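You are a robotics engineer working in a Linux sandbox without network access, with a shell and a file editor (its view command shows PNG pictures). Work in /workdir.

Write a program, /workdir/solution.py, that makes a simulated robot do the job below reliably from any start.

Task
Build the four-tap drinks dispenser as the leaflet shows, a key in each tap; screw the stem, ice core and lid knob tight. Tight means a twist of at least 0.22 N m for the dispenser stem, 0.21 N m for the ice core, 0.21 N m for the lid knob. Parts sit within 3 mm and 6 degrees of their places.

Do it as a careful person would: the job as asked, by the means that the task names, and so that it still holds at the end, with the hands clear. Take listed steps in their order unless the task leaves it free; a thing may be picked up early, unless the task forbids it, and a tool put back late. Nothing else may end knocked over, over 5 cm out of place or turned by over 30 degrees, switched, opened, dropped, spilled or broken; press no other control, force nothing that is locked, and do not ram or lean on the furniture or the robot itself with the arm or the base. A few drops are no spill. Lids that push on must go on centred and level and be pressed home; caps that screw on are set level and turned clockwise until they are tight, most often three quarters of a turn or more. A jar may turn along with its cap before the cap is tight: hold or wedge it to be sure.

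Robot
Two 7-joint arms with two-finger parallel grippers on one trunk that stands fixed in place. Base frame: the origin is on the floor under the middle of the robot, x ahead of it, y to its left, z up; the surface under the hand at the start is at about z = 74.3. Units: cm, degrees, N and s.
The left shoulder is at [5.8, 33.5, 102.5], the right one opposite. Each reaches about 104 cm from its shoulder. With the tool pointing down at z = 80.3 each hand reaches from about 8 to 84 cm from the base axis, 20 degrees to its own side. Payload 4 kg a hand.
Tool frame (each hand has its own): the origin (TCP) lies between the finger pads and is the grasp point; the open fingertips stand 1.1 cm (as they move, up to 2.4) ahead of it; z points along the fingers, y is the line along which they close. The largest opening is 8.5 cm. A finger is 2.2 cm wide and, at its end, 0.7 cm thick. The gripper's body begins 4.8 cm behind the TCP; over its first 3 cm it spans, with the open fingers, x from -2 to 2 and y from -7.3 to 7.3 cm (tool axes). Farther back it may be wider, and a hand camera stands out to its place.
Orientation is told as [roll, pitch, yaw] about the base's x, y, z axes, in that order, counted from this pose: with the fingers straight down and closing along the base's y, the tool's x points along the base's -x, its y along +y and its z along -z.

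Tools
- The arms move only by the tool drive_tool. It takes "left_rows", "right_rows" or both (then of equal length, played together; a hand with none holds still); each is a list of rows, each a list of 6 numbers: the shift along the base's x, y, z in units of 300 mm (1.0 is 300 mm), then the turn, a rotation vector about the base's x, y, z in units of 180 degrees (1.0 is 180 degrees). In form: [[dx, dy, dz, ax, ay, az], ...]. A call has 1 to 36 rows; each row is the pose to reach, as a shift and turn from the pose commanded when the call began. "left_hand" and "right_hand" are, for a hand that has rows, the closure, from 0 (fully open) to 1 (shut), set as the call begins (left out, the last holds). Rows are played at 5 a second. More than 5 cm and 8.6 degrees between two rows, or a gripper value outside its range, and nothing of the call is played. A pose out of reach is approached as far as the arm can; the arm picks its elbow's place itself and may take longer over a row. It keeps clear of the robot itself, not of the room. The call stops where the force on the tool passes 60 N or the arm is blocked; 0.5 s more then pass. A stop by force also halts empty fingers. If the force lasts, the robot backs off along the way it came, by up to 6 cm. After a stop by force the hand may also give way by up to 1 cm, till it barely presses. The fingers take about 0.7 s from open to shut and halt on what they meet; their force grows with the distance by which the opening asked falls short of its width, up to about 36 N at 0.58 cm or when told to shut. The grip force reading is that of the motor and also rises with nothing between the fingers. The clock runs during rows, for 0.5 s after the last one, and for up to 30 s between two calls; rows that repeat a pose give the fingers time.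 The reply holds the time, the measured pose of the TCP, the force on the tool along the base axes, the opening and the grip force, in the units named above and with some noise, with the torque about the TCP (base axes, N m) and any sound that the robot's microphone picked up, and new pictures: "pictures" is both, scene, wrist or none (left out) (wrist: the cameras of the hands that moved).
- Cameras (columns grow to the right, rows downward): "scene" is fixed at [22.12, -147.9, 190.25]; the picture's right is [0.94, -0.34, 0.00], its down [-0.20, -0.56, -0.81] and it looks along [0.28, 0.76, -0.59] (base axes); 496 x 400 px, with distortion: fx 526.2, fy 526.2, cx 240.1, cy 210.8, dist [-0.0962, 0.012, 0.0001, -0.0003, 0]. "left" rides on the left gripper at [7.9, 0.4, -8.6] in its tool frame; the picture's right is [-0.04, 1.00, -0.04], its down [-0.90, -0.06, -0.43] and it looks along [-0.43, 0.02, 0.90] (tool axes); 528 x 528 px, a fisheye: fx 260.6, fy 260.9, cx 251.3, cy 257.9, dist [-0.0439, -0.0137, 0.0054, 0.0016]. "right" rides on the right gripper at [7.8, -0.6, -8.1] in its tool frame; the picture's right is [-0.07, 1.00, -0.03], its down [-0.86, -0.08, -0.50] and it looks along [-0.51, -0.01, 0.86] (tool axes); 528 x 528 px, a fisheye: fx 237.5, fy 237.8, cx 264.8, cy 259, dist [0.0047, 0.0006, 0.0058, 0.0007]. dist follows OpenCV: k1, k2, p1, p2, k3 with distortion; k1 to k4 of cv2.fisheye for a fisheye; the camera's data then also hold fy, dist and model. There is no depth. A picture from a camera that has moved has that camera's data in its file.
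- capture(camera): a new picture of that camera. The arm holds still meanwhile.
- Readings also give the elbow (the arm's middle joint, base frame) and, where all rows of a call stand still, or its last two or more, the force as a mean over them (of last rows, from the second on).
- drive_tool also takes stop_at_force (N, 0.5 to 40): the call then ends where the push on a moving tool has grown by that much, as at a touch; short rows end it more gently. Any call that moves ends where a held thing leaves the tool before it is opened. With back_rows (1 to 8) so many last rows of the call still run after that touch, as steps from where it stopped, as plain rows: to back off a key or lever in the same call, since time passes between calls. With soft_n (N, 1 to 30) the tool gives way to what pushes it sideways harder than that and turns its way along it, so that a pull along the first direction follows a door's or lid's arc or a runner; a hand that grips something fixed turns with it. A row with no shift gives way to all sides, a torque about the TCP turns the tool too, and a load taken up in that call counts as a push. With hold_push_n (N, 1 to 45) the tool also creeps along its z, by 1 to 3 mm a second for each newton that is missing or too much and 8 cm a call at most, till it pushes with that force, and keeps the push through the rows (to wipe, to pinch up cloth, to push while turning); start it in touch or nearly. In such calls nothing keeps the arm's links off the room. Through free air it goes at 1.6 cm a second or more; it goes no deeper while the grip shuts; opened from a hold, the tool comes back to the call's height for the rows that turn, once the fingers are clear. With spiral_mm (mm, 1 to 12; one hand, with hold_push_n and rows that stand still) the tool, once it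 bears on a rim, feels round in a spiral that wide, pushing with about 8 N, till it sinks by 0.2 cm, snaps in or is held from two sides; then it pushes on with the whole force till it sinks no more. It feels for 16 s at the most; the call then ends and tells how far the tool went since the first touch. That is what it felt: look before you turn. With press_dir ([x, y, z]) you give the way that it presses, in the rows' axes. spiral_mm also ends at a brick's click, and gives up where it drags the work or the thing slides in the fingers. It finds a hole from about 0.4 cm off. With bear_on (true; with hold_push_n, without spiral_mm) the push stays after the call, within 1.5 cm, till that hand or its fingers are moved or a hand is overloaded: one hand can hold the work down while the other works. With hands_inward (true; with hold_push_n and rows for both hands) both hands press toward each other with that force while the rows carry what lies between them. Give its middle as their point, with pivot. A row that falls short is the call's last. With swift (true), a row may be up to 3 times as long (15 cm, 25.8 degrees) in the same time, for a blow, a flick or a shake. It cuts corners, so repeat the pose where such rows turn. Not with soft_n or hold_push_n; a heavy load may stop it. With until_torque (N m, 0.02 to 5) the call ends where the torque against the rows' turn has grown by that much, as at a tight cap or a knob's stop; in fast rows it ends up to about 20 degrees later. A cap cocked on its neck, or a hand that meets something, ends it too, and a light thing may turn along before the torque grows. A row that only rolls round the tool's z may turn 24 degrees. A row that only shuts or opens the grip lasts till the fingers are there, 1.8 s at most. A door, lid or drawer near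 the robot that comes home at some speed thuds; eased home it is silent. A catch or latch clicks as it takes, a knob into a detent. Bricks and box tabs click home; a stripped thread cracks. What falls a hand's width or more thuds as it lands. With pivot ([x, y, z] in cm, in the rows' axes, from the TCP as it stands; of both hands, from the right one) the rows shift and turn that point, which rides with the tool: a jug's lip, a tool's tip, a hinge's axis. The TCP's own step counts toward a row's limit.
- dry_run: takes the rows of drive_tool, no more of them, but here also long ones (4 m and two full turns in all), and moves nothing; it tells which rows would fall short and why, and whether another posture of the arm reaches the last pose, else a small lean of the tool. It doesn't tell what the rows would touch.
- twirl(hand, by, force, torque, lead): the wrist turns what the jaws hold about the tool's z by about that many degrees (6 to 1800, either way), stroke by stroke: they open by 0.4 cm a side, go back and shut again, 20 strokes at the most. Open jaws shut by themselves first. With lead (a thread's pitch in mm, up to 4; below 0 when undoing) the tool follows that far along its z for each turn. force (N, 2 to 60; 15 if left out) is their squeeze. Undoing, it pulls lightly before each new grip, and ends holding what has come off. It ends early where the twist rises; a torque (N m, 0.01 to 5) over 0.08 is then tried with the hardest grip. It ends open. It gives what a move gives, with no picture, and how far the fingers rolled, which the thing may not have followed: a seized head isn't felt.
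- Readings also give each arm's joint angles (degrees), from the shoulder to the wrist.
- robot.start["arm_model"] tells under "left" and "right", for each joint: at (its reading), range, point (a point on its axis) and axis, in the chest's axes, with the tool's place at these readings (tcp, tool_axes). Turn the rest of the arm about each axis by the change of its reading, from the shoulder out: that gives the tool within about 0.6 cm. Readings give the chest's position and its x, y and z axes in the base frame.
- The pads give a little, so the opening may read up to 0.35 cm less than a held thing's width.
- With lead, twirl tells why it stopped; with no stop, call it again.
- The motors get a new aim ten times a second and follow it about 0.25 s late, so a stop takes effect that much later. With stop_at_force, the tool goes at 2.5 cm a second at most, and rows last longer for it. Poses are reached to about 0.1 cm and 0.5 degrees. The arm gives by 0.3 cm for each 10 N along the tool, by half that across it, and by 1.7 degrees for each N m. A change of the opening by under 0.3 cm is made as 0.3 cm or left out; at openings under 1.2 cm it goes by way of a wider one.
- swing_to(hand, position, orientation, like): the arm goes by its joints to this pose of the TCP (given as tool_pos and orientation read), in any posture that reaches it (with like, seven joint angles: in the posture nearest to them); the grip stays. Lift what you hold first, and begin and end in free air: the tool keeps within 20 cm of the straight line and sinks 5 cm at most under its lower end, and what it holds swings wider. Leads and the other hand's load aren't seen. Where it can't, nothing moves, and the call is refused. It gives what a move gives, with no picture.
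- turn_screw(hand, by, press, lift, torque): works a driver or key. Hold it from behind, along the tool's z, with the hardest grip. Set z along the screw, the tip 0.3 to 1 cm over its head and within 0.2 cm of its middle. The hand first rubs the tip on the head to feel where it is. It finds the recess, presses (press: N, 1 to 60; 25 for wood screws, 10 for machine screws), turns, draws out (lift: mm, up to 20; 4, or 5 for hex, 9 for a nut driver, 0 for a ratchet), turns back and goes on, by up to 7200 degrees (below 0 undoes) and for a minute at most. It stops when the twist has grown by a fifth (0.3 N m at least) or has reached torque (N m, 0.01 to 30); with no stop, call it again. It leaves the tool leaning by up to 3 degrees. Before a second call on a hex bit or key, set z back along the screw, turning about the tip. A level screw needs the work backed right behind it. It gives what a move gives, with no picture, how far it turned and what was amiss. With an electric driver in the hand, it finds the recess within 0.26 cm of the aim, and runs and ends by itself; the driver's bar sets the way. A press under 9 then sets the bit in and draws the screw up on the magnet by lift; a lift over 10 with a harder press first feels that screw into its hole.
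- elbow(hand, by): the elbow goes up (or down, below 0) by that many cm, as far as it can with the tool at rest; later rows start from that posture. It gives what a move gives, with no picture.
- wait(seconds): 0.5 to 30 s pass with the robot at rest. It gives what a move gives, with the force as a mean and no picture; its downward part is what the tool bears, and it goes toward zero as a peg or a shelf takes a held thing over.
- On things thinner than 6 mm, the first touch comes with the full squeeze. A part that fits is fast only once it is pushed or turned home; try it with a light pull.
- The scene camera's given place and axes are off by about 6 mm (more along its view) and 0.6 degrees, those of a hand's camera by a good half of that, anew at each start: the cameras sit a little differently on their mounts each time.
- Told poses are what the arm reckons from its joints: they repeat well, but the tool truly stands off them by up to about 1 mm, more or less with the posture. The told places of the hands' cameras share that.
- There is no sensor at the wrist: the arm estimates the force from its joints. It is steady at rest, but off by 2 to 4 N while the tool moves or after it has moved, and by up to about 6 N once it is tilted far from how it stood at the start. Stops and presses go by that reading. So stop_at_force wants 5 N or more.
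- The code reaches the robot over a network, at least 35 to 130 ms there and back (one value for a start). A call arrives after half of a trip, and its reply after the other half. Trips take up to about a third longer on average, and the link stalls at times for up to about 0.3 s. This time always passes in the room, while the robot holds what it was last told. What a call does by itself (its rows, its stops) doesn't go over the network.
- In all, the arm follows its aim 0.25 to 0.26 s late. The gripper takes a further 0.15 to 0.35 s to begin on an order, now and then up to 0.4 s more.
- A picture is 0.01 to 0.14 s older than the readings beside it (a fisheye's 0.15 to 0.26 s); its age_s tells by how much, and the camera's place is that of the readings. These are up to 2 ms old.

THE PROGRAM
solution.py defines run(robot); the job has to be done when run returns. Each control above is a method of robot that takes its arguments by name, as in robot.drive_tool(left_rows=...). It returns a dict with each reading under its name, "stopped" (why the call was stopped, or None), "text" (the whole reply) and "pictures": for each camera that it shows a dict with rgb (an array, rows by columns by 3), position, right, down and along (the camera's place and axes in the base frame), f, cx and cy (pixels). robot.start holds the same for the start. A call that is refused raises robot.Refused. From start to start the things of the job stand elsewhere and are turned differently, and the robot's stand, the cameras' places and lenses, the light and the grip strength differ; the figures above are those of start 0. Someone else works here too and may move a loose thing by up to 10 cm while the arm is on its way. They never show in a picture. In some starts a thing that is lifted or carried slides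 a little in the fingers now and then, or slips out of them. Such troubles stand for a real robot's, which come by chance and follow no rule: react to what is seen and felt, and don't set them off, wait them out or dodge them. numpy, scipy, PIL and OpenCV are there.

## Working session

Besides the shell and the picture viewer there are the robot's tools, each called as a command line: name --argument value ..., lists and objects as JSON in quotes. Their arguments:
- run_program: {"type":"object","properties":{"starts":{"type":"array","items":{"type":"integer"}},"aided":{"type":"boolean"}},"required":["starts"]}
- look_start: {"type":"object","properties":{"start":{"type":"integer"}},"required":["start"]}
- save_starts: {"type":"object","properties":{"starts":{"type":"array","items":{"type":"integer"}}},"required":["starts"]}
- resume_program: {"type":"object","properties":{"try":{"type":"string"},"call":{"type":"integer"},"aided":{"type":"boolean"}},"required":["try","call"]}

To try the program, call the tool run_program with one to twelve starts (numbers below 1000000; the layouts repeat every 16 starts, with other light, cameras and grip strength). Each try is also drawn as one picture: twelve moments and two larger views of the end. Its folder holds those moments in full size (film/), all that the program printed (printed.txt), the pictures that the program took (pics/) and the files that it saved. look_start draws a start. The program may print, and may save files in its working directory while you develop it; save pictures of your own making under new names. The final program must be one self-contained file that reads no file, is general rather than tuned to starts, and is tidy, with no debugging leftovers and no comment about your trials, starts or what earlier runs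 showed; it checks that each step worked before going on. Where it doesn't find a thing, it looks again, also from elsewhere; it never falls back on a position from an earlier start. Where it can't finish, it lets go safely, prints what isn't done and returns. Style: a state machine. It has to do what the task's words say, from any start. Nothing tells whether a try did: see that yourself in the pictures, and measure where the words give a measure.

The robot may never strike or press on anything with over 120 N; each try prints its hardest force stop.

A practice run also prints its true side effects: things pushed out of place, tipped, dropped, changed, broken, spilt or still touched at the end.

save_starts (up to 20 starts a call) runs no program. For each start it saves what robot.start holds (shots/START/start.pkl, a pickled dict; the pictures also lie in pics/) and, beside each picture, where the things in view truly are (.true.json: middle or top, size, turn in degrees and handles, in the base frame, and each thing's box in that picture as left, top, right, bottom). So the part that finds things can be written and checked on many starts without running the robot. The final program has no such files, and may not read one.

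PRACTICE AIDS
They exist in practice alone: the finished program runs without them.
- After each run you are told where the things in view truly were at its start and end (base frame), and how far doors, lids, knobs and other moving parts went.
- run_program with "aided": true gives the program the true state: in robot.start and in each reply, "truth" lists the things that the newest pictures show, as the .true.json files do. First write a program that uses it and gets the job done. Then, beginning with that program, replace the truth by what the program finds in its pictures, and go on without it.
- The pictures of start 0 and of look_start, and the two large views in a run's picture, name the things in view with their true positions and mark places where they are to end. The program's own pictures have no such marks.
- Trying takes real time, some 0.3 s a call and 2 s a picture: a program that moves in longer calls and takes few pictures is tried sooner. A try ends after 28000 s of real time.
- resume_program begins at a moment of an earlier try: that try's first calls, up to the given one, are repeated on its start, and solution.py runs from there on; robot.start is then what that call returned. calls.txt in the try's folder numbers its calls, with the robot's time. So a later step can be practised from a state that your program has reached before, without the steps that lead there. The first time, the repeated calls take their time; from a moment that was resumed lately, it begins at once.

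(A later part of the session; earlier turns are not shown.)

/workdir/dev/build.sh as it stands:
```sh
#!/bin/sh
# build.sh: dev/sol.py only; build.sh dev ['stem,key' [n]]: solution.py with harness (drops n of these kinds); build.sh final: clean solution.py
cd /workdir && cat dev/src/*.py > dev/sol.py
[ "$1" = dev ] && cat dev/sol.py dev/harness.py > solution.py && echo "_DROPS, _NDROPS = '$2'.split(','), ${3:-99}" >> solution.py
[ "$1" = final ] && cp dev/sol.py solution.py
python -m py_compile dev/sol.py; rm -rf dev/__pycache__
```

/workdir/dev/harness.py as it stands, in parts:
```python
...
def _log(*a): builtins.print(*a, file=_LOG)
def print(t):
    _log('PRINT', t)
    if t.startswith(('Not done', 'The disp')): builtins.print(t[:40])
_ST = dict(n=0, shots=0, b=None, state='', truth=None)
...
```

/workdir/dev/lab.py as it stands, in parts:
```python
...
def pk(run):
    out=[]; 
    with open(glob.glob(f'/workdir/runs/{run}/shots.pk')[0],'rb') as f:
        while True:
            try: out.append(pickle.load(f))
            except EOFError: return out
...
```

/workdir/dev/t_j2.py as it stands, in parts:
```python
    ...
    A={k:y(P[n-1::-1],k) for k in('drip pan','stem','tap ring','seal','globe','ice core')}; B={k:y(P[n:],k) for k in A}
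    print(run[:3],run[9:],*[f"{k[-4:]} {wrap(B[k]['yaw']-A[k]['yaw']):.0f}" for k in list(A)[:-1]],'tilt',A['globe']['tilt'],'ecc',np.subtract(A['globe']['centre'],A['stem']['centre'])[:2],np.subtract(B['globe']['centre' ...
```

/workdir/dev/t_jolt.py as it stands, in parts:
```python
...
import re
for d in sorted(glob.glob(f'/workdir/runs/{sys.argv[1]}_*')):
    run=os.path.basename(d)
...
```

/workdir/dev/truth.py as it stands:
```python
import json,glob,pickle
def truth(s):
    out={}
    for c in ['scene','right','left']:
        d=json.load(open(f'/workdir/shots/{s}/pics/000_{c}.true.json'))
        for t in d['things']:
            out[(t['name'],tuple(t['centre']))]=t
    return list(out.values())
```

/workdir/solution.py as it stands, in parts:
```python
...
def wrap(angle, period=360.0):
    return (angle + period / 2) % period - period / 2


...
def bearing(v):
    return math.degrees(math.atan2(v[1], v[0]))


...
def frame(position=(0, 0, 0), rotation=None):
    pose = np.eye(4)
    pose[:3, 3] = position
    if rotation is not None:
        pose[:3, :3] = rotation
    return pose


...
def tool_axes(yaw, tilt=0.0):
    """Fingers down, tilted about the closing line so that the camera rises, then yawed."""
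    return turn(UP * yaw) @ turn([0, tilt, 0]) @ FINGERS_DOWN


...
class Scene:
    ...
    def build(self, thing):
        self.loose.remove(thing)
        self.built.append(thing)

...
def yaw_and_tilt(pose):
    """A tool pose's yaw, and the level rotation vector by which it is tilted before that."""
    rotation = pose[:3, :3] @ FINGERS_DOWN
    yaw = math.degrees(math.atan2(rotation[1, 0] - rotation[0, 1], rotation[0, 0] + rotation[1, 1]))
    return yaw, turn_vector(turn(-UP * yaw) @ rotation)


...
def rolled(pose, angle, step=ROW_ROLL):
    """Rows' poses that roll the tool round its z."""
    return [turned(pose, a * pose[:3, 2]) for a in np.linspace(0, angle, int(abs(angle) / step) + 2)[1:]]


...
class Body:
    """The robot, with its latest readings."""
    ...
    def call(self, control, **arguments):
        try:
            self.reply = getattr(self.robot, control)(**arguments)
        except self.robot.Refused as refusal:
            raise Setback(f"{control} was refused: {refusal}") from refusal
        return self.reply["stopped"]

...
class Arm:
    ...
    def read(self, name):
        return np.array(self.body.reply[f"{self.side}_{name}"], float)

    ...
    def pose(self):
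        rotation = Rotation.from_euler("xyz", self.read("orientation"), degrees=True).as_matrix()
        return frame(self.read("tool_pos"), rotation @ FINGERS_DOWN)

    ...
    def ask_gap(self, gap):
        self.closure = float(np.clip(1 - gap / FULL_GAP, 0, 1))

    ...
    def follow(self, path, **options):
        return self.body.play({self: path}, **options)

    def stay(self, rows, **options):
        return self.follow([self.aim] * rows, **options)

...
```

```bash
cd /workdir/dev; python t_jolt.py '04[234]' 6; ls /workdir/runs | sed 's/_start.*//' | uniq -c | tail -20 | tr '\n' ' '
```

```text
042 33 [0, 0, 0, 0] 245(-0.14) 245(-0.13) 32(-0.02) 205(-0.09)
042 34 [1, 1, 0, 0] 247(-0.12) 245(-0.09) 245(-0.08) 128(-0.06)
042 35 [0, 0, 0, 0] 248(-0.13) 246(-0.16) 245(-0.14) 176(-0.08)
042 36 [0, 0, 0, 0] 241(-0.12) 240(-0.13) 240(-0.12) 202(-0.08)
042 37 [0, 0, -1, 0] 246(-0.11) 246(-0.11) 175(-0.07) 242(-0.14)
042 38 [-19, -7, -1, -13] 246(-0.11) 246(-0.10) 246(-0.09) 246(-0.08) 53(-0.02) 19(-0.01)
042 39 [0, 0, 1, 0] 244(-0.12) 244(-0.12) 245(-0.10) 210(-0.11)
042 40 [-30, -7, 12] 249(-0.16) 249(-0.13) 248(-0.11) 249(-0.11) 20(-0.13)
042 42 [1, 1, 1, 1] 247(-0.11) 245(-0.10) 246(-0.14) 245(-0.13) 56(-0.03)
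042 43 [0, 0, 0, 0] 247(-0.12) 246(-0.13) 245(-0.10) 246(-0.12) 115(-0.06)
042 44 [0, 1, 0, 0] 32(-0.01) 241(-0.09) 238(-0.10) 238(-0.13) 172(-0.07)
042 46 [1, 0, 1, 0] 248(-0.14) 248(-0.09) 248(-0.12) 205(-0.09)
043 49 [] 245(-0.14) 245(-0.11) 243(-0.12)
043 51 [] 246(-0.11) 115(-0.07) 245(-0.12) 245(-0.14) 47(-0.02) 2(+0.01)
043 53 [] 246(-0.12) 247(-0.11) 246(-0.12) 168(-0.05) 20(-0.01) 22(+0.00)
043 55 [] 245(-0.11) 244(-0.13) 244(-0.12) 243(-0.17) 24(-0.04) 14(-0.02)
043 56 [] 94(-0.04) 250(-0.10) 200(-0.08) 249(-0.10) 205(-0.11) 8(-0.02)
043 57 [] 245(-0.15) 6(-0.01) 246(-0.09) 245(-0.12) 244(-0.12)
043 58 [] 245(-0.08) 76(-0.03) 247(-0.11) 245(-0.11) 212(-0.09)
043 59 [] 245(-0.12) 245(-0.13) 245(-0.13) 119(-0.04) 1(-0.01) 1(+0.00)
043 61 [] 244(-0.14) 244(-0.12) 244(-0.13) 237(-0.12)
043 63 [] 245(-0.11) 244(-0.09) 244(-0.09) 77(-0.03)
044 34 [26, -8] 247(-0.10) 247(-0.12) 245(-0.11) 120(-0.05) 19(-0.01) 29(-0.01)
044 37 [10, 4, 4, 16] 246(-0.09) 246(-0.11) 247(-0.10) 151(-0.08) 20(-0.01)
044 49 [3, 33, -22] 244(-0.10) 245(-0.12) 244(-0.10) 23(-0.02) 2(+0.00)
044 51 [16, -1, 14, 7] 168(-0.08) 246(-0.15) 245(-0.12) 121(-0.06) 1(-0.02) 12(+0.00)
044 58 [-1, -23, 10, 12] 246(-0.12) 245(-0.13) 245(-0.13) 118(-0.04) 34(-0.02) 1(-0.01)
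044 61 [0, 11, 15, 19] 244(-0.11) 245(-0.12) 244(-0.13) 225(-0.13) 15(+0.00)
      4 025       4 026      12 027       1 028       1 029       1 030       1 031       1 032       1 033       1 034       1 035       1 036       1 037       1 038       1 039       1 040       1 041      12 042      10 043       6 044 
```

```bash
cd /workdir/dev; cat lg.py; cat x_screw.py; python lg.py 044_49 'PLAN ice core' 0 45 | cut -c1-230
```

```text
"""lg.py run pattern before after [nth]: compact log lines round the nth match"""
import sys,re
run,pat,b,a=sys.argv[1:5]; n=int(sys.argv[5]) if len(sys.argv)>5 else 0
L=open(f"/workdir/runs/{run.replace('_','_start')}/log.txt").read().split('\n')
i=[k for k,l in enumerate(L) if re.search(pat,l)][n]
for l in L[max(0,i-int(b)):i+int(a)+1]:
    if '-q' not in sys.argv: l=re.sub(r' q\[.*? (-?\d+)\]',r' q\1',l)
    l=re.sub(r'stopped in row (\d+) \(\w+ hand\): ',r'STOP\1 ',l); l=re.sub(r"[{}']| t\d+\.\d|; the commanded.*|stop_at_|hold_|until_",'',l)
    print(re.sub(' +',' ',l)[:190])
def run(robot):
    np.set_printoptions(precision=2,suppress=True,linewidth=200)
    import pickle
    robot.start['arm_model']=pickle.load(open('/workdir/shots/0/start.pkl','rb'))['arm_model'] if 'arm_model' not in robot.start else robot.start['arm_model']
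    body=Body(robot); log=open('log.txt','w',buffering=1); arm=body.arms[1]
    def T(tag):
        t=[t for t in robot.capture(camera='right')['truth'] if t['name'] in('dispenser stem','drip grid')]
        print(tag,arm.pose[:3,3],'F',arm.read('ft_force'),'Tz',arm.read('ft_torque')[2],'q7',arm.read('joint angles')[6],[(x['centre'],x['yaw'],x['tilt']) for x in t][::-1],file=log); return t
    c=np.array(T('start')[-1]['centre']); arm.ask_gap(0)
    for k in range(5):
        P=arm.aim; arm.follow([shifted(P,z*UP) for z in (.2,.4,.6,.6)]); T(' pull'); arm.follow([shifted(P,z*UP) for z in (.4,.2,0,0)])
        arm.follow([turned(arm.aim,-a*UP,c) for a in np.linspace(0,40,7)],hold_push_n=5); T(40*k+40)
    arm.ask_gap(5.5); arm.stay(8); T('open')
    for k in range(2): arm.follow(rolled(arm.aim,-200)); T('back')
PLAN ice core right [ 67.16 -41.35 74.34] -> seat [ 60.93 -12.77 89.11] tilt 0 cost 0.5
 c163 r 16 [67.17 -41.34 89.69] [-0.2 -0.2 179.9] F[-1.1 1.1 0.4] T[-0.12 -0.06 -0.02] g6.55/0.0 q-4 
 fit v[76] ice core m0.73 d[-0.03 -0.03 0. ] err[-0.07 -0.09 0.03] tilt 0
 c164 r 4 [67.09 -41.41 87.16] [0.0 0.1 179.9] F[-1.6 -0.7 0.6] T[0.16 -0.17 -0.03] g6.55/0.1 q-4 
 fit v[77] ice core m0.68 d[0.11 0.05 0. ] err[ 0.04 -0.03 0.03] tilt 0
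 c165 r 4 [67.22 -41.34 87.15] [0.0 0.1 179.9] F[-1.5 0.3 0.5] T[0.06 -0.21 0.0] g4.97/0.0 q-4 
 c166 r 3 force: 12 [67.27 -41.33 83.13] [0.0 0.1 179.9] F[-0.4 -0.6 0.3] T[0.06 0.0 0.04] g4.97/0.1 q-5 
 c167 r 6 [67.24 -41.32 83.11] [-0.1 0.0 179.9] F[0.0 0.0 1.3] T[0.13 0.09 0.05] g3.12/38.5 q-5 
 c168 r 4 [67.28 -41.29 86.6] [0.0 0.0 179.9] F[-0.5 -0.2 -1.7] T[0.08 0.02 -0.06] g3.12/38.6 q-5 
 hold v79 ice core m0.61 err[0.07 0.01 0.02] tilt 0 SLID m0.69 d[-0. 0. -0.21] a[ 0. -0.09 -0. ] err[0.07 0.01 0.23] tilt 0
 c169 r 17 [54.93 -15.77 106.75] [-0.4 0.0 -149.9] F[-0.5 0.5 0.1] T[0.01 0.06 -0.1] g3.12/39.1 q-2 
 hold v80 ice core m0.63 err[0.01 0.04 0.18] tilt 0
 fit v[80] stem m0.77 d[-0.03 -0.06 -0. ] err[-0.1 -0.03 0.01] tilt 0
 c170 r 11 [60.92 -12.84 100.24] [-0.1 0.2 -149.9] F[-1.0 0.4 0.0] T[-0.04 -0.1 0.06] g3.12/39.0 q-3 
 c171 r 16 force: 6 [61.02 -12.83 98.24] [-0.2 0.3 -149.9] F[-1.1 0.0 3.0] T[0.07 -0.29 0.02] g3.12/39.1 q-4 STOP14 the force on the tool changed by as much as was asked
 c172 r 19 push_n: 5 [60.94 -12.87 98.19] [-0.2 0.3 69.7] F[1.7 -0.3 3.1] T[-0.01 -0.08 -0.02] g3.12/38.7 q-130 
 c173 r 4 [60.95 -12.87 98.19] [-0.2 0.3 69.6] F[-1.0 -0.3 1.9] T[0.11 -0.06 -0.02] g4.55/0.0 q-130 
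 c174 r 14 [60.84 -12.9 97.93] [0.3 0.1 -9.7] F[0.4 0.4 0.3] T[-0.09 0.12 0.0] g4.55/0.1 q125 
 c175 r 1 [61.0 -12.8 98.24] [-0.3 -0.3 -10.4] F[-1.0 -1.1 0.2] T[0.18 -0.09 -0.05] g4.55/0.2 q124 
 c176 r 6 [60.99 -12.83 98.26] [-0.4 -0.3 -10.4] F[-1.3 -3.0 0.1] T[0.21 -0.02 -0.06] g3.17/38.9 q124 
 c177 r 28 push_n: 5 torque: 0.3 [60.97 -12.81 98.16] [0.1 0.1 79.8] F[-2.5 -1.6 3.7] T[-0.1 -0.08 -0.01] g3.17/39.3 q-120 
 c178 r 4 [60.96 -12.81 98.16] [0.1 0.1 79.8] F[-1.9 -0.7 -0.4] T[0.08 -0.22 -0.05] g4.55/0.1 q-120 
 c179 r 14 [60.96 -12.76 97.89] [-0.1 0.0 -10.1] F[-0.2 0.8 0.4] T[-0.07 -0.01 -0.04] g4.55/0.0 q123 
 c180 r 1 [60.99 -12.9 98.2] [-0.1 0.0 -10.3] F[-0.8 0.4 0.2] T[-0.09 -0.09 -0.09] g4.55/0.0 q123 
 c181 r 6 [61.0 -12.83 98.2] [0.0 0.0 -10.3] F[-1.0 0.3 -1.1] T[-0.04 -0.12 -0.1] g3.17/38.6 q123 
 c182 r 28 push_n: 5 torque: 0.3 [60.98 -12.8 98.08] [0.0 0.0 79.9] F[-1.9 -1.1 5.1] T[0.13 0.09 -0.02] g3.17/38.9 q-122 
 c183 r 4 [60.98 -12.8 98.08] [0.0 0.0 79.9] F[-0.6 -0.5 0.5] T[0.15 0.0 -0.04] g4.55/0.0 q-122 
 c184 r 14 [60.97 -12.9 97.72] [0.1 0.2 -8.4] F[-1.0 -0.2 0.5] T[0.0 -0.04 -0.01] g4.55/0.0 q126 
 c185 r 1 [60.95 -12.73 98.11] [0.0 0.1 -8.6] F[-1.6 0.2 0.1] T[-0.01 -0.19 0.03] g4.55/0.0 q126 
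 c186 r 6 [60.94 -12.82 98.11] [-0.1 0.1 -8.6] F[-1.5 -1.4 1.0] T[-0.2 0.03 -0.05] g3.17/38.6 q126 
 c187 r 28 push_n: 5 torque: 0.3 [60.97 -12.87 98.01] [-0.1 0.1 82.4] F[-0.9 -1.5 1.0] T[0.16 -0.1 -0.17] g3.17/38.6 q-118 STOP28 the torque grew by the amount asked
 c188 r 5 [60.99 -12.79 98.03] [-0.2 -0.1 73.9] F[-2.1 0.0 0.7] T[0.07 -0.1 -0.02] g3.17/38.2 q-125 
 c189 r 4 [61.0 -12.84 98.0] [-0.2 -0.1 73.8] F[-2.0 -0.4 -0.2] T[0.12 -0.21 -0.1] g4.55/0.0 q-125 
 c190 r 14 [60.98 -12.82 98.02] [0.2 0.0 -10.9] F[0.0 0.6 -0.3] T[0.0 0.1 -0.08] g4.55/0.1 q124 
 c191 r 1 [60.97 -12.81 97.95] [0.2 0.1 -10.9] F[-0.8 -0.7 0.4] T[0.16 -0.03 -0.07] g4.55/0.0 q124 
 c192 r 6 [60.96 -12.86 97.98] [0.1 0.0 -11.0] F[1.1 -0.8 0.8] T[-0.05 -0.06 -0.09] g3.17/38.9 q124 
 c193 r 28 push_n: 5 torque: 0.3 [60.94 -12.84 97.96] [0.0 0.1 -36.5] F[-1.9 -0.4 1.3] T[-0.06 -0.24 -0.25] g3.12/39.2 q101 STOP4 the torque grew by the amount asked
 c194 r 5 [60.92 -12.8 97.99] [0.1 0.1 -44.7] F[-4.1 -0.4 0.6] T[0.1 -0.38 -0.01] g3.17/39.0 q93 heard: thud
 c195 r 4 [60.88 -12.75 98.0] [-0.2 0.4 -44.8] F[0.8 -0.1 -0.3] T[0.06 0.15 0.01] g4.55/0.1 q93 heard: thud thud thud thud
 c196 r 4 [61.06 -12.87 97.97] [0.3 -0.4 11.8] F[-0.9 -2.0 0.2] T[0.35 -0.03 -0.01] g4.55/0.1 q143 
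 c197 r 1 [60.96 -12.8 98.04] [-0.1 -0.1 11.7] F[-0.3 -1.0 0.5] T[0.18 -0.01 -0.07] g4.55/0.0 q143 
 c198 r 6 [60.98 -12.86 97.98] [-0.3 -0.1 11.7] F[0.1 -1.9 1.7] T[-0.12 0.03 -0.06] g3.17/38.8 q143 
 c199 r 28 push_n: 5 torque: 0.3 [60.93 -12.87 97.98] [-0.2 -0.1 9.5] F[-3.3 -1.8 1.1] T[0.09 -0.09 -0.56] g3.12/38.8 q141 STOP2 the torque grew by the amount asked
 c200 r 5 [60.91 -12.87 97.97] [-0.1 0.0 2.3] F[0.0 -2.2 1.3] T[0.09 0.11 0.58] g3.17/39.0 q134 
 c201 r 4 [60.91 -12.87 97.98] [-0.1 0.0 1.2] F[-0.6 -1.5 0.1] T[0.06 0.02 -0.07] g4.55/0.1 q133 
 c202 r 2 [61.0 -12.76 97.97] [0.0 -0.1 16.1] F[-0.6 -0.3 0.5] T[0.07 -0.08 -0.01] g4.55/0.0 q146 
```

```bash
cd /workdir/dev; grep -l twirl *.py; ls -la exp*.py; ls /workdir/runs/042_start40 /workdir/runs | head -20 | tr '\n' ' '; ls -d /workdir/runs/0{28,29,30,31,32,33,34,35,36,37,38,39,40,41}_* | tr '\n' ' '; for d in /workdir/runs/0{28,29,30,31,32,33,34,35,36,37,38,39,40,41}_*; do echo $d $(grep -c twirl $d/calls.txt) $(wc -l < $d/calls.txt); done; cat exp7.py
```

```text
-rw-r--r-- 1 agent agent 3655 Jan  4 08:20 exp.py
-rw-r--r-- 1 agent agent 1048 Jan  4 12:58 exp1.py
-rw-r--r-- 1 agent agent 1613 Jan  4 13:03 exp2.py
-rw-r--r-- 1 agent agent 1713 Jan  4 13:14 exp3.py
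-rw-r--r-- 1 agent agent 1509 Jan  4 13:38 exp4.py
-rw-r--r-- 1 agent agent 1724 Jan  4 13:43 exp5.py
-rw-r--r-- 1 agent agent 1744 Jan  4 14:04 exp6.py
-rw-r--r-- 1 agent agent 1950 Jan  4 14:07 exp7.py
/workdir/runs: 002_start1 003_start0 004_start0 005_start0 006_start0 007_start0 008_start0 009_start0 010_start0 011_start0 012_start0 012_start1 012_start2 012_start3 012_start4 012_start5 012_start6 012_start7 013_start6 /workdir/runs/028_start23 /workdir/runs/029_start23 /workdir/runs/030_start23 /workdir/runs/031_start23 /workdir/runs/032_start23 /workdir/runs/033_start23 /workdir/runs/034_start23 /workdir/runs/035_start23 /workdir/runs/036_start19 /workdir/runs/037_start23 /workdir/runs/038_start23 /workdir/runs/039_start23 /workdir/runs/040_start23 /workdir/runs/041_start23 /workdir/runs/028_start23 0 246
/workdir/runs/029_start23 0 291
/workdir/runs/030_start23 0 306
/workdir/runs/031_start23 0 403
/workdir/runs/032_start23 0 291
/workdir/runs/033_start23 0 579
/workdir/runs/034_start23 0 247
/workdir/runs/035_start23 0 880
/workdir/runs/036_start19 0 299
/workdir/runs/037_start23 0 639
/workdir/runs/038_start23 0 411
/workdir/runs/039_start23 0 343
/workdir/runs/040_start23 0 295
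/workdir/runs/041_start23 0 329

def run(robot):
    import pickle
    robot.start.setdefault('arm_model',{s:{'point':[0,[5.8,y,0]]} for s,y in(('left',33.5),('right',-33.5))})
    body=Body(robot); arm=body.arms[1]; arm.closure=1; last={}; st={}
    def ch():
        T=body.reply['truth']; ring=[t for t in T if t['name']=='tap ring'][0]; s=0
        for t in T:
            st[t['name']]=t
            if t['name']=='tap key' and t['centre'][2]>85:
                k=round((bearing(np.array(t['centre'])-ring['centre'])-ring['yaw'])/90)%4; y=t['yaw']-ring['yaw']
                s+=abs(wrap(y-last.get(k,y))); last[k]=y
        return s
    to=lambda rel:wrap(st['ice core']['yaw']-st['dispenser stem']['yaw']-rel)
    P=dict(pictures='scene')
    arm.follow(rolled(arm.aim,100,10),hold_push_n=5); home=arm.pose[:3,3].copy(); z0=home[2]
    at=lambda z:frame(home+z*UP,tool_axes(yaw_and_tilt(arm.aim)[0]))
    def regrip(gap=0):
        arm.ask_gap(4.4); arm.stay(5,**P); ch(); home[:]=np.r_[st['ice core']['centre'][:2],z0]+[0,-.06,0]
        arm.follow([at(0)]+rolled(at(0),arm.roll-60)); arm.follow([at(0)]*2); arm.ask_gap(gap); arm.stay(6,**P); ch(); home[2]=arm.pose[2,3]-.03
    V={'fast pull':(22,.25),'slow pull':(6,.25),'fast none':(22,0),'slow none':(6,0),'crawl':(1.5,0),'fast push':(22,-.3),'slow push':(6,-.3),'light':(6,0)}
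    R={n:[] for n in V}; F={}
    for rep in range(20):
        regrip()
        for name,(step,z) in V.items():
            if name=='light': regrip(2.85)
            bad=0
            for rel in (-40,15):
                arm.follow([at(z)]*2+rolled(at(z),to(rel),step if rel<0 else 22),**P); a=ch(); e=to(rel); F[name]=arm.read('ft_force')[2]
                R[name].append((' ' if rel<0 else ',')+('' if a<4 else f'{a:.0f}')+(f'/{e:.0f}' if abs(e)>5 else '')); bad+=abs(e)>5
            if bad: regrip()
        open('log.txt','w').write('\n'.join(f"{n} {F[n]}: {''.join(v)}" for n,v in R.items())+f" stem {st['dispenser stem']['yaw']}")
```

```bash
cd /workdir/dev; sed -n 95,179p src/30_shapes.py; python - <<'E'
from lab import *
P=pk('044_start49')
s=P[80]
for t in s['truth']: print(t)
E
```

```text
    def discs(self):
        x, y, z = self.half
        return [np.r_[self.middle + [along, 0, height], UP, 1.1 * y]
                for along in np.linspace(0.6 * y - x, x - 0.6 * y, 2 + int(x)) for height in (-z, z)]


class Shape:
    """A part's form at its nominal size: origin under its middle, z along its axis.

    It looks the same in so many folds about its axis (0: it is round), and after
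    a fall it may rest at about these leans, tipped about its x axis, the likeliest first.
    """

    def __init__(self, tint, *solids, folds=0, leans=(12, 24, 36, 48)):
        self.tint, self.solids, self.folds, self.leans = tint, solids, folds, leans
        self.discs = np.vstack([solid.discs() for solid in solids])
        self.skin = np.vstack([solid.skin() for solid in solids])
        self.radius = float(np.hypot(self.skin[:, 0], self.skin[:, 1]).max())
        self.height = float(self.skin[:, 2].max())
        self.turns = min(15.0, math.degrees(0.5 / self.radius))

    def edges(self, eye):
        points, tangents = (np.vstack(v) for v in zip(*[solid.edges(eye) for solid in self.solids]))
        shown = ~self.hides(points, eye)
        return points[shown], tangents[shown]

    def hides(self, points, eye):
        return np.any([solid.hides(points, eye) for solid in self.solids], axis=0) & (self.tint != GLASS)


# Colours as the logarithms of red over green, of green over blue, and of green.
BRASS, STEEL, BLACK = (0.14, 0.65, 4.9), (0.0, 0.15, 4.8), (0.03, 0.1, 4.15)
RUBBER, GLASS, WOOD = (0.85, 0.2, 4.4), (-0.12, 0.18, 4.8), (0.17, 0.4, 4.95)

LYING = (90, 55, 74, 106)
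TAP_RADIUS, TAP_FLOOR = 6.85, 1.9
TAPS = [frame(TAP_RADIUS * heading(a), turn(UP * a)) for a in (0, 90, 180, 270)]

SHAPES = {
    "foot": Shape(BRASS, Lathe(
        [(0, 0), (6.5, 0), (6.5, 0.8), (6.0, 1.4), (1.13, 1.55), (1.13, 3.9), (0.95, 4.05), (0.4, 4.05), (0.4, 5.4),
         (0, 5.4)], [(6.5, 0), (6.5, 0.8), (1.13, 1.55), (0.95, 4.05), (0.4, 5.4)])),
    "drip pan": Shape(STEEL, Lathe(
        [(1.22, 0), (8.1, 0), (8.4, 1.5), (8.1, 1.5), (7.8, 0.3), (1.22, 0.3)], [(8.4, 1.5), (8.1, 1.5), (1.22, 0.3)])),
    "drip grid": Shape(BLACK, Lathe(
        [(1.25, 0), (7.6, 0), (7.6, 1.15), (1.8, 1.15), (1.8, 2.3), (1.25, 2.3)],
        [(7.6, 1.15), (1.8, 2.3), (1.25, 2.3)])),
    "stem": Shape(BRASS, Lathe(
        [(0, 0), (1.58, 0), (1.58, 0.6), (1.25, 1.5), (1.5, 3.0), (1.5, 5.2), (1.25, 6.1), (1.68, 6.8), (1.68, 7.35),
         (0.45, 7.35), (0.45, 11.6), (0, 11.6)], [(1.58, 0), (1.68, 7.35), (0.42, 11.6)]), leans=LYING),
    "tap ring": Shape(
        STEEL, Lathe([(0.54, 1.8), (2.43, 1.8), (2.43, 3.6), (0.54, 3.6)], [(2.43, 3.6), (0.54, 3.6)]),
        *[Lathe([(0, 0), (0.35, 0), (0.35, 1.3), (0.92, 1.5), (0.92, 3.6), (0.57, 3.6), (0.57, 1.9), (0, 1.9)],
                [(0.92, 3.6), (0.57, 3.6)], tap, outline=False) for tap in TAPS],
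        *[Lathe([(0, 0.9), (0.35, 0.9), (0.35, 4.4), (0, 4.4)], (), tap @ frame(2.7 * UP, turn([0, -90, 0])))
          for tap in TAPS], folds=4, leans=(12, 26)),
    "tap": Shape(STEEL, Lathe([(0.57, 1.9), (0.92, 1.9), (0.92, 3.6), (0.57, 3.6)], [(0.92, 3.6), (0.57, 3.6)],
                              outline=False)),
    "key": Shape(BLACK, Box(1.2, 0.33, 2.15, 3.55, 0.22), Lathe(
        [(0, 0), (0.46, 0), (0.46, 1.8), (0.72, 1.8), (0.72, 2.0), (0, 2.0)], [(0.46, 0), (0.72, 2.0)]),
        folds=2, leans=(104, 81)),
    "seal": Shape(RUBBER, Lathe(
        [(0.54, 0), (2.28, 0), (2.28, 0.5), (0.54, 0.5)], [(2.28, 0), (2.28, 0.5), (0.54, 0.5)])),
    "globe": Shape(GLASS, Lathe(
        [(0.54, 0), (4.8, 0), (4.8, 8.1), (4.45, 8.1), (4.45, 0.5), (0.54, 0.5)],
        [(4.8, 7.55), (4.8, 7.15), (4.45, 0.5), (0.54, 0.5)]), leans=(12, 24, 78, 90, 102)),
    "ice core": Shape(STEEL, Lathe(
        [(0, 0), (1.47, 0), (1.47, 9.25), (0.36, 9.25), (0.36, 11.9), (0, 11.9)],
        [(1.5, 0), (1.42, 9.25), (0.3, 11.9)]), leans=LYING),
    "strainer": Shape(BRASS, Lathe(
        [(1.63, 0), (4.1, 0), (4.1, 0.2), (2.03, 0.2), (2.03, 1.5), (1.63, 1.5)],
        [(4.1, 0.2), (2.03, 0.2), (2.03, 1.5), (1.63, 1.5)])),
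    "lid": Shape(BRASS, Lathe(
        [(0.45, 0), (4.3, 0), (4.3, 0.6), (5.05, 0.6), (5.05, 0.9), (3.6, 1.8), (1.32, 2.5), (1.32, 3.7), (0.45, 3.7)],
        [(5.05, 0.9), (1.32, 2.5), (1.32, 3.7), (0.45, 3.7)])),
    "knob": Shape(BLACK, Lathe(
        [(0, 0), (1.08, 0), (1.08, 1.4), (1.5, 1.7), (1.5, 2.6), (1.1, 2.95), (0, 3.0)],
        [(1.08, 0), (1.5, 1.7), (1.5, 2.6)]), leans=(90, 76, 180)),
    "key block": Shape(WOOD, Box(8.5, 1.9, 0, 1.7), folds=2),
    "seal rest": Shape(WOOD, Lathe([(0, 0), (4.0, 0), (4.0, 1.1), (0, 1.1)])),
}
KEY_SLOTS = [(x, 0, 0.4) for x in (-6.4, -2.13, 2.13, 6.4)]


{'name': 'dispenser foot', 'centre': [61.0, -12.8, 77.2], 'size': [13.5, 13.5, 5.6], 'yaw': -103.0, 'tilt': 0, 'foot_top_z': [74.3, 80.0]}
{'name': 'drip pan', 'centre': [61.0, -12.9, 76.7], 'size': [17.4, 17.4, 1.6], 'yaw': -122.0, 'tilt': 0, 'foot_top_z': [75.9, 77.5]}
{'name': 'drip grid', 'centre': [61.0, -12.9, 77.4], 'size': [15.9, 15.9, 2.4], 'yaw': -75.0, 'tilt': 0, 'foot_top_z': [76.2, 78.6]}
{'name': 'tap ring', 'centre': [61.0, -12.8, 86.2], 'size': [16.2, 16.2, 3.8], 'yaw': -16.0, 'tilt': 0, 'foot_top_z': [84.3, 88.1]}
{'name': 'tap key', 'centre': [59.1, -19.7, 88.2], 'size': [2.6, 1.6, 3.8], 'yaw': -15.0, 'tilt': 0, 'foot_top_z': [86.3, 90.1]}
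{'name': 'tap key', 'centre': [63.0, -6.0, 88.2], 'size': [2.6, 1.6, 3.8], 'yaw': -15.0, 'tilt': 0, 'foot_top_z': [86.3, 90.1]}
{'name': 'tap key', 'centre': [67.8, -14.7, 88.2], 'size': [2.6, 1.6, 3.8], 'yaw': -105.0, 'tilt': 0, 'foot_top_z': [86.3, 90.1]}
{'name': 'tap key', 'centre': [54.2, -10.9, 88.2], 'size': [2.6, 1.6, 3.8], 'yaw': 75.0, 'tilt': 0, 'foot_top_z': [86.3, 90.1]}
{'name': 'rubber seal', 'centre': [61.0, -12.9, 88.4], 'size': [4.8, 4.8, 0.5], 'yaw': -102.0, 'tilt': 0, 'foot_top_z': [88.1, 88.6]}
{'name': 'glass globe', 'centre': [61.0, -12.8, 92.8], 'size': [10.0, 10.0, 8.4], 'yaw': -97.0, 'tilt': 0, 'foot_top_z': [88.6, 97.0]}
{'name': 'strainer ring', 'centre': [60.9, -54.1, 75.1], 'size': [8.5, 8.5, 1.6], 'yaw': -74.0, 'tilt': 0, 'foot_top_z': [74.3, 75.9]}
{'name': 'dispenser lid', 'centre': [77.5, -51.6, 76.3], 'size': [10.5, 10.5, 3.9], 'yaw': -92.0, 'tilt': 0, 'foot_top_z': [74.3, 78.2]}
{'name': 'dispenser stem', 'centre': [61.0, -12.8, 84.6], 'size': [3.6, 3.6, 12.0], 'yaw': 53.0, 'tilt': 0, 'foot_top_z': [78.6, 90.6]}
{'name': 'ice core', 'centre': [54.9, -15.8, 104.2], 'size': [3.2, 3.2, 12.4], 'yaw': -35.0, 'tilt': 0, 'foot_top_z': [98.0, 110.4]}
{'name': 'lid knob', 'centre': [63.6, -29.5, 75.9], 'size': [3.2, 3.2, 3.2], 'yaw': -88.0, 'tilt': 0, 'foot_top_z': [74.3, 77.5]}
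{'name': 'seal rest', 'centre': [54.1, -0.7, 74.9], 'size': [6.3, 4.2, 1.2], 'yaw': -91.0, 'tilt': 0, 'foot_top_z': [74.3, 75.5]}
```

```bash
cd /workdir/dev; ls ../runs/042_start37; for r in 042_37 044_37; do echo == $r; python lg.py $r 'PLAN seal.*seat' 0 75 -1 | grep -E 'PLAN|push_n|force: 6| r 5 |KEYS' | cut -c1-150 | head -22; done
```

```text
calls.txt
film
film.png
log.txt
pics
printed.txt
shots.pk
solution.py
== 042_37
PLAN seal right [ 62.21 -16.02 74.76] -> seat [58.03 -3. 86.96] tilt 10 cost 0.2
 c169 r 16 force: 6 [58.08 -3.13 91.72] [0.0 11.0 -104.9] F[0.1 -1.3 0.0] T[0.06 0.08 0.23] g4.56/34.7 q24 STOP10 the force on the tool changed by as 
 c173 r 16 force: 6 [58.08 -3.26 91.67] [-0.3 11.4 -105.4] F[0.5 0.0 0.5] T[-0.07 -0.01 0.08] g4.56/35.0 q24 STOP10 the force on the tool changed by a
 c177 r 16 force: 6 [58.1 -3.08 91.73] [0.1 11.1 -105.3] F[0.3 0.2 -0.9] T[0.06 0.01 0.1] g4.56/34.5 q24 STOP10 the force on the tool changed by as mu
 c181 r 16 force: 6 [58.03 -3.34 91.66] [-0.3 11.2 -105.4] F[0.4 -0.9 -1.0] T[0.13 0.1 0.17] g4.43/33.2 q24 STOP10 the force on the tool changed by as
 c185 r 16 force: 6 [57.84 -3.1 91.74] [-0.3 11.2 -105.4] F[-0.1 -0.1 0.1] T[0.06 0.0 0.1] g4.43/33.1 q24 STOP9 the force on the tool changed by as mu
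 c186 r 3 push_n: 8 spiral_mm: 3 press_dir: [0 0 -1] [57.98 -3.29 89.4] [0.1 11.6 -105.3] F[0.3 -0.3 0.9] T[0.05 0.03 0.17] g4.43/32.8 q24 STOP3 it sa
PLAN globe left [91.4 17.24 73.65] -> seat [58.09 -3.11 87.46] tilt 38 cost 1.1
 c197 l 18 force: 6 [53.19 -2.78 96.36] [-0.5 34.5 96.7] F[0.3 -0.9 0.8] T[0.39 0.03 0.05] g0.57/33.6 q52 STOP17 the force on the tool changed by as m
PLAN ice core right [ 58.34 -41.36 73.65] -> seat [57.97 -2.93 87.97] tilt 0 cost 0.7
== 044_37
PLAN seal right [ 62.22 -16.02 74.74] -> seat [58.09 -2.94 86.95] tilt 10 cost 0.2
 c165 r 16 force: 6 [58.0 -3.25 89.68] [0.1 10.4 -106.3] F[0.5 1.7 -1.0] T[-0.26 0.13 0.12] g4.47/33.2 q24 
PLAN globe left [91.41 17.24 73.63] -> seat [58.2 -3.11 87.45] tilt 38 cost 1.1
 c176 l 18 force: 6 [53.3 -2.85 98.5] [-0.4 33.2 96.9] F[1.4 -1.0 -0.5] T[0.37 0.32 -0.05] g0.53/33.1 q50 STOP8 the force on the tool changed by as mu
 c180 l 18 force: 6 [53.26 -2.68 96.68] [-0.4 33.3 96.7] F[-0.9 -1.5 0.7] T[0.35 0.16 0.07] g0.53/32.7 q51 STOP17 the force on the tool changed by as 
PLAN ice core right [ 58.37 -41.38 73.63] -> seat [58.05 -2.96 87.96] tilt 0 cost 0.8
 c192 r 15 force: 6 [58.04 -2.92 96.98] [0.4 0.1 -134.9] F[0.8 0.6 0.7] T[0.02 0.14 -0.04] g3.04/34.6 q-1 STOP12 the force on the tool changed by as m
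 c193 r 20 push_n: 5 [58.03 -2.96 96.92] [0.3 -0.1 76.6] F[1.9 1.5 4.9] T[-0.15 0.12 0.05] g3.04/34.9 q-135 
 c198 r 28 push_n: 5 torque: 0.3 [58.01 -2.98 96.85] [-0.2 0.2 91.7] F[1.6 -1.8 3.3] T[-0.03 0.11 0.12] g3.04/34.6 q-119 
 c203 r 28 push_n: 5 torque: 0.3 [58.05 -2.99 96.83] [-0.1 0.1 90.6] F[-1.2 -2.5 4.5] T[0.09 0.24 0.13] g3.04/34.7 q-120 
 c208 r 28 push_n: 5 torque: 0.3 [58.01 -2.86 96.69] [-0.1 0.1 90.5] F[0.0 0.7 3.6] T[-0.08 0.1 0.06] g3.04/34.7 q-122 
```

```bash
cd /workdir/runs; diff <(sed -n '/def screw/,/def release/p' 042_start37/solution.py) <(sed -n '/def screw/,/def release/p' 044_start37/solution.py); cd ../dev; cat > t_j3.py <<'E'
from lab import *
import re
# per run: true yaws after the core is tight, heights, and the early stops
for d in sorted(glob.glob(f'/workdir/runs/{sys.argv[1]}_*')):
    run=os.path.basename(d)
    try: P=pk(run)
    except Exception: continue
    n=[k for k,s in enumerate(P) if s['kind']=='ice core' and s['state']=='check' and s['goal'][2,3]>s['z']+3]
    if not n or not P[n[0]]['truth']: continue
    A={t['name']:t for t in P[n[0]-1]['truth']}; B={t['name']:t for t in P[n[0]]['truth']}
    def keys(s):
        T=s['truth'] or []; r=[t for t in T if t['name']=='tap ring']
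        if not r: return {}
        return {int(round((bearing(np.subtract(t['centre'],r[0]['centre']))-r[0]['yaw'])/90))%4:round(float(wrap(t['yaw']-r[0]['yaw'],90))) for t in T if t['name']=='tap key' and t['centre'][2]>r[0]['centre'][2]}
    a,b=keys(P[n[0]-1]),keys(P[n[0]]); j=sum(abs(b[k]-a.get(k,0)) for k in b)
    dy=lambda k: f"{wrap(B[k]['yaw']-A[k]['yaw']):5.0f}" if k in A and k in B else '    ?'
    rel=lambda p,q: f"{wrap(B[p]['yaw']-B[q]['yaw']):5.0f}" if p in B and q in B else '    ?'
    print(run[:3],f'{run[9:]:>3}',f"size {P[-1]['size']:.3f} jolt {j:3d} turn foot",dy('dispenser foot'),'stem',dy('dispenser stem'),'ring',dy('tap ring'),'seal',dy('rubber seal'),'globe',dy('glass globe'),'| core-stem',rel('ice core','dispenser stem'),'core-globe',rel('ice core','glass globe'))
E
python t_j3.py '0[24][2-7]'
```

```text
022   0 size 0.999 jolt   0 turn foot     0 stem   -13 ring   -13 seal   -14 globe   -13 | core-stem   -11 core-globe   146
022   1 size 1.040 jolt   1 turn foot     0 stem    -5 ring    -5 seal    -5 globe    -5 | core-stem    29 core-globe  -175
022   2 size 0.980 jolt   0 turn foot     0 stem    -6 ring    -6 seal    -6 globe    -6 | core-stem    29 core-globe    17
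022   3 size 0.973 jolt  55 turn foot    -1 stem   -10 ring   -11 seal    -9 globe    -9 | core-stem    29 core-globe    28
022   4 size 1.037 jolt   2 turn foot     0 stem    -4 ring    -5 seal    -5 globe    -4 | core-stem    -7 core-globe   -51
022   5 size 1.009 jolt   4 turn foot     0 stem    -5 ring    -6 seal    -6 globe    -5 | core-stem    30 core-globe    32
023  10 size 0.980 jolt   2 turn foot     0 stem    -5 ring    -5 seal    -6 globe    -6 | core-stem    37 core-globe   -89
023  11 size 0.986 jolt   3 turn foot     0 stem    -5 ring    -5 seal    -5 globe    -7 | core-stem     5 core-globe  -162
023  12 size 0.970 jolt   0 turn foot     0 stem    -7 ring    -7 seal    -7 globe    -8 | core-stem   -19 core-globe    -2
023  13 size 1.045 jolt   4 turn foot    -1 stem    -5 ring    -1 seal    -2 globe    -2 | core-stem     1 core-globe   -79
023  14 size 0.994 jolt   1 turn foot     0 stem    -6 ring    -7 seal    -7 globe    -8 | core-stem    20 core-globe   -18
023   7 size 0.998 jolt   5 turn foot    -1 stem    -6 ring    -5 seal    -5 globe    -7 | core-stem   -46 core-globe  -116
023   9 size 1.038 jolt   1 turn foot     0 stem     ? ring    -3 seal    -3 globe    -4 | core-stem     ? core-globe  -128
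026   1 size 1.040 jolt  13 turn foot     0 stem    -6 ring    -5 seal    -5 globe    -6 | core-stem    21 core-globe  -180
026   8 size 1.028 jolt   2 turn foot     0 stem    -5 ring    -5 seal    -5 globe    -5 | core-stem   -15 core-globe  -122
027  16 size 0.998 jolt   0 turn foot     0 stem    -4 ring    -5 seal    -5 globe    -5 | core-stem     0 core-globe   156
027  18 size 0.979 jolt  37 turn foot     0 stem    -6 ring    -8 seal    -6 globe    -5 | core-stem    29 core-globe    19
027  19 size 0.972 jolt  62 turn foot    -1 stem    -8 ring    -9 seal   -10 globe   -10 | core-stem    17 core-globe    24
027  20 size 1.037 jolt   1 turn foot     0 stem    -4 ring    -4 seal    -4 globe    -5 | core-stem    -8 core-globe   -46
027  21 size 1.009 jolt   0 turn foot     0 stem    -8 ring    -8 seal    -8 globe    -9 | core-stem    24 core-globe    24
027  22 size 0.983 jolt   3 turn foot     0 stem    -6 ring    -7 seal    -6 globe    -7 | core-stem   -16 core-globe   172
027  23 size 0.998 jolt  51 turn foot    -3 stem   -23 ring   -23 seal   -15 globe    -8 | core-stem   -49 core-globe  -115
027  24 size 1.027 jolt  22 turn foot     0 stem    -2 ring    -3 seal    -3 globe    -4 | core-stem    -8 core-globe  -114
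027  25 size 1.037 jolt   2 turn foot     0 stem    -4 ring    -3 seal    -4 globe    -4 | core-stem    17 core-globe  -122
027  29 size 1.048 jolt   1 turn foot     0 stem    -4 ring    -4 seal    -4 globe    -4 | core-stem     3 core-globe   -76
027  31 size 0.971 jolt   5 turn foot     0 stem    -5 ring    -7 seal    -7 globe    -7 | core-stem    11 core-globe    60
042  33 size 1.040 jolt   0 turn foot     0 stem    -4 ring    -4 seal    -4 globe    -5 | core-stem    30 core-globe  -175
042  34 size 0.981 jolt   2 turn foot     0 stem    -5 ring    -5 seal    -5 globe    -6 | core-stem    50 core-globe    37
042  35 size 0.972 jolt   0 turn foot     0 stem    -5 ring    -5 seal    -5 globe    -6 | core-stem     7 core-globe    12
042  36 size 1.036 jolt   0 turn foot     0 stem    -4 ring    -5 seal    -5 globe    -6 | core-stem    -8 core-globe   -44
042  37 size 1.009 jolt   1 turn foot     0 stem    -4 ring    -4 seal    -4 globe    -5 | core-stem    31 core-globe    30
042  38 size 0.983 jolt  40 turn foot    -1 stem   -12 ring    -8 seal    -9 globe    -9 | core-stem   -15 core-globe   170
042  39 size 0.998 jolt   1 turn foot     0 stem    -5 ring    -5 seal    -5 globe    -6 | core-stem   -47 core-globe   -97
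042  40 size 1.027 jolt  49 turn foot     0 stem    -3 ring    -2 seal    -5 globe    -3 | core-stem    -8 core-globe  -116
042  42 size 0.980 jolt   4 turn foot     0 stem    -5 ring    -6 seal    -5 globe    -5 | core-stem    43 core-globe   -90
042  43 size 0.987 jolt   0 turn foot     0 stem    -6 ring    -6 seal    -7 globe    -7 | core-stem     3 core-globe  -162
042  44 size 0.972 jolt   1 turn foot     0 stem    -6 ring    -7 seal    -7 globe    -7 | core-stem   -17 core-globe   -19
042  46 size 0.994 jolt   2 turn foot     0 stem    -3 ring    -4 seal    -4 globe    -5 | core-stem    23 core-globe   -11
044  34 size 0.981 jolt  34 turn foot    -2 stem   -12 ring   -13 seal   -12 globe   -11 | core-stem    50 core-globe    32
044  37 size 1.009 jolt  34 turn foot     0 stem    -5 ring    -4 seal    -3 globe    -4 | core-stem    29 core-globe    24
044  49 size 1.040 jolt  58 turn foot    -1 stem    -7 ring   -22 seal   -22 globe   -21 | core-stem    23 core-globe  -173
044  51 size 0.970 jolt  38 turn foot    -1 stem    -7 ring    -9 seal    -9 globe   -10 | core-stem    26 core-globe    21
044  58 size 0.980 jolt  46 turn foot    -1 stem    -9 ring   -18 seal   -18 globe   -18 | core-stem    39 core-globe   -84
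044  61 size 1.046 jolt  45 turn foot     0 stem    -4 ring   -11 seal   -12 globe   -11 | core-stem   -19 core-globe   -88
```

```bash
cd /workdir/dev; cat > xbase.py <<'E'

class X:
    def __init__(s, robot, side=1):
        robot.start.setdefault('arm_model',{k:{'point':[0,[5.8,y,0]]} for k,y in(('left',33.5),('right',-33.5))})
        _ST['rng']=0; _ST['drops']=[]
        s.body=Body(robot); s.arm=s.body.arms[side]; s.arm.closure=1; s.last={}; s.T={}
    def see(s):
        """sum of key turns since last time, ring on stem turn, number of keys"""
        T=s.body.reply.get('truth') if s.body.reply.get('pictures') else s.body.robot.capture(camera='scene')['truth']
        s.T.update({t['name']:t for t in T}); ring=s.T['tap ring']; a=n=0
        for t in T:
            if t['name']=='tap key' and t['centre'][2]>ring['centre'][2]:
                k=round((bearing(np.array(t['centre'])-ring['centre'])-ring['yaw'])/90)%4; y=t['yaw']-ring['yaw']
                a+=abs(wrap(y-s.last.get(k,y))); s.last[k]=y; n+=1
        y=ring['yaw']-s.T['dispenser stem']['yaw']; r=wrap(y-s.last.get('r',y)); s.last['r']=y
        return int(a),int(r),n
    @property
    def rel(s): return int(wrap(s.T['ice core']['yaw']-s.T['dispenser stem']['yaw']))
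    def tell(s, tag):
        a=s.see(); _log(f"X {tag}: keys {a} rel {s.rel} stem {s.T['dispenser stem']['yaw']:.0f} foot {s.T['dispenser foot']['yaw']:.0f} t {s.body.reply['time_s']} Tz {s.arm.read('ft_torque')[2]} g {s.arm.gap}/{s.arm.read('grasp_force')} roll {s.arm.roll:.0f} z {s.arm.pose[2,3]:.2f}"); return a
E
cat > exp8.py <<'E'
def run(robot):
    x=X(robot); arm=x.arm; x.tell('start'); home=np.r_[60.98,-12.82,arm.pose[2,3]]
    def regrip(gap=0, roll=140):
        arm.ask_gap(4.5); arm.stay(4); c=frame([*home[:2],arm.pose[2,3]],tool_axes(yaw_and_tilt(arm.pose)[0])); b=rolled(c,arm.roll-roll)
        arm.follow([c]+b); arm.follow(b[-1:]); arm.ask_gap(gap); arm.stay(6)
    try: arm.follow(rolled(arm.aim,140,71),swift=True); x.tell('swift70')
    except Setback as e: _log('X',e); arm.follow(rolled(arm.aim,140,25),swift=True); x.tell('swift25')
    regrip(3.0); x.tell('light')
    arm.follow(rolled(arm.aim,270,23.5),hold_push_n=5); x.tell('fast slip')
    arm.ask_gap(4.5); arm.stay(4); x.tell('open')
    regrip(0,-60); arm.follow(rolled(arm.aim,-130,23.5)); x.tell('back')
    x.body.call('twirl',hand='right',by=360,lead=1.75,torque=0.3); _log('X',x.body.reply['text'][:600].replace('\n',' | ')); arm.aim=arm.pose; x.tell('twirl')
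    regrip(0,-60); arm.follow(rolled(arm.aim,-130,23.5)); x.tell('back')
    x.body.call('twirl',hand='right',by=360,lead=1.75,force=5); _log('X',x.body.reply['stopped']); arm.aim=arm.pose; x.tell('twirl')
E
cat > mkx.sh <<'E'
#!/bin/sh
cd /workdir/dev; ./build.sh dev; cat xbase.py $1 >> ../solution.py
E
chmod +x mkx.sh; ./mkx.sh exp8.py; grep -E '^ *18[4-7]\b' ../runs/044_start49/calls.txt | cut -c1-120
```

```text
184 539.9 s drive_tool
185 540.6 s drive_tool
186 542.8 s drive_tool
187 551.1 s drive_tool
```

resume_program --try "044_start49" --call 186 --aided true

```text
start 49: the program ran to its end; ended at 631 s after 29 calls; force stops 0; side effects: none; picture: runs/045_start49/film.png
truly, at the start (base frame, cm): dispenser foot middle [67.6, -15.4, 77.2], turned -114.0 degrees; drip pan middle [80.2, 8.4, 75.1], turned -107.0 degrees; drip grid middle [77.3, -29.6, 75.5], turned -92.0 degrees; tap ring middle [63.2, 21.5, 76.2], turned -39.0 degrees; tap key middle [55.8, -26.4, 76.6], turned -33.0 degrees; tap key middle [56.5, -30.8, 76.6], turned -75.0 degrees; tap key middle [57.3, -35.2, 76.6], turned -147.0 degrees; tap key middle [58.1, -39.6, 76.6], turned 35.0 degrees; rubber seal middle [53.6, -0.9, 75.7], turned -86.0 degrees; glass globe middle [88.5, 25.6, 78.6], turned -67.0 degrees; strainer ring middle [60.9, -54.1, 75.1], turned -74.0 degrees; dispenser lid middle [77.5, -51.6, 76.3], turned -92.0 degrees; dispenser stem middle [64.3, 4.9, 80.3], turned -93.0 degrees; ice core middle [67.2, -41.3, 80.5], turned -65.0 degrees; lid knob middle [63.6, -29.5, 75.9], turned -88.0 degrees; key block middle [56.9, -33.0, 75.2], turned -80.0 degrees
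truly, at the end (base frame, cm): dispenser foot middle [61.0, -12.8, 77.2], turned -103.0 degrees; drip pan middle [61.0, -12.9, 76.7], turned -122.0 degrees; drip grid middle [61.0, -12.8, 77.4], turned -75.0 degrees; tap ring middle [61.0, -12.8, 86.2], turned -17.0 degrees; tap key middle [59.0, -19.6, 88.2], turned -16.0 degrees; tap key middle [63.2, -6.0, 88.2], turned -16.0 degrees; tap key middle [67.8, -14.9, 88.2], turned -106.0 degrees; tap key middle [54.2, -10.7, 88.2], turned 74.0 degrees; rubber seal middle [61.0, -12.8, 88.3], turned -103.0 degrees; glass globe middle [61.0, -12.8, 92.8], turned -99.0 degrees; strainer ring middle [60.9, -54.1, 75.1], turned -74.0 degrees; dispenser lid middle [77.5, -51.6, 76.3], turned -92.0 degrees; dispenser stem middle [61.0, -12.8, 84.6], turned 52.0 degrees; ice core middle [61.0, -12.8, 95.3], turned 90.0 degrees; lid knob middle [63.6, -29.5, 75.9], turned -88.0 degrees; seal rest middle [54.1, -0.7, 74.9], turned -91.0 degrees
```

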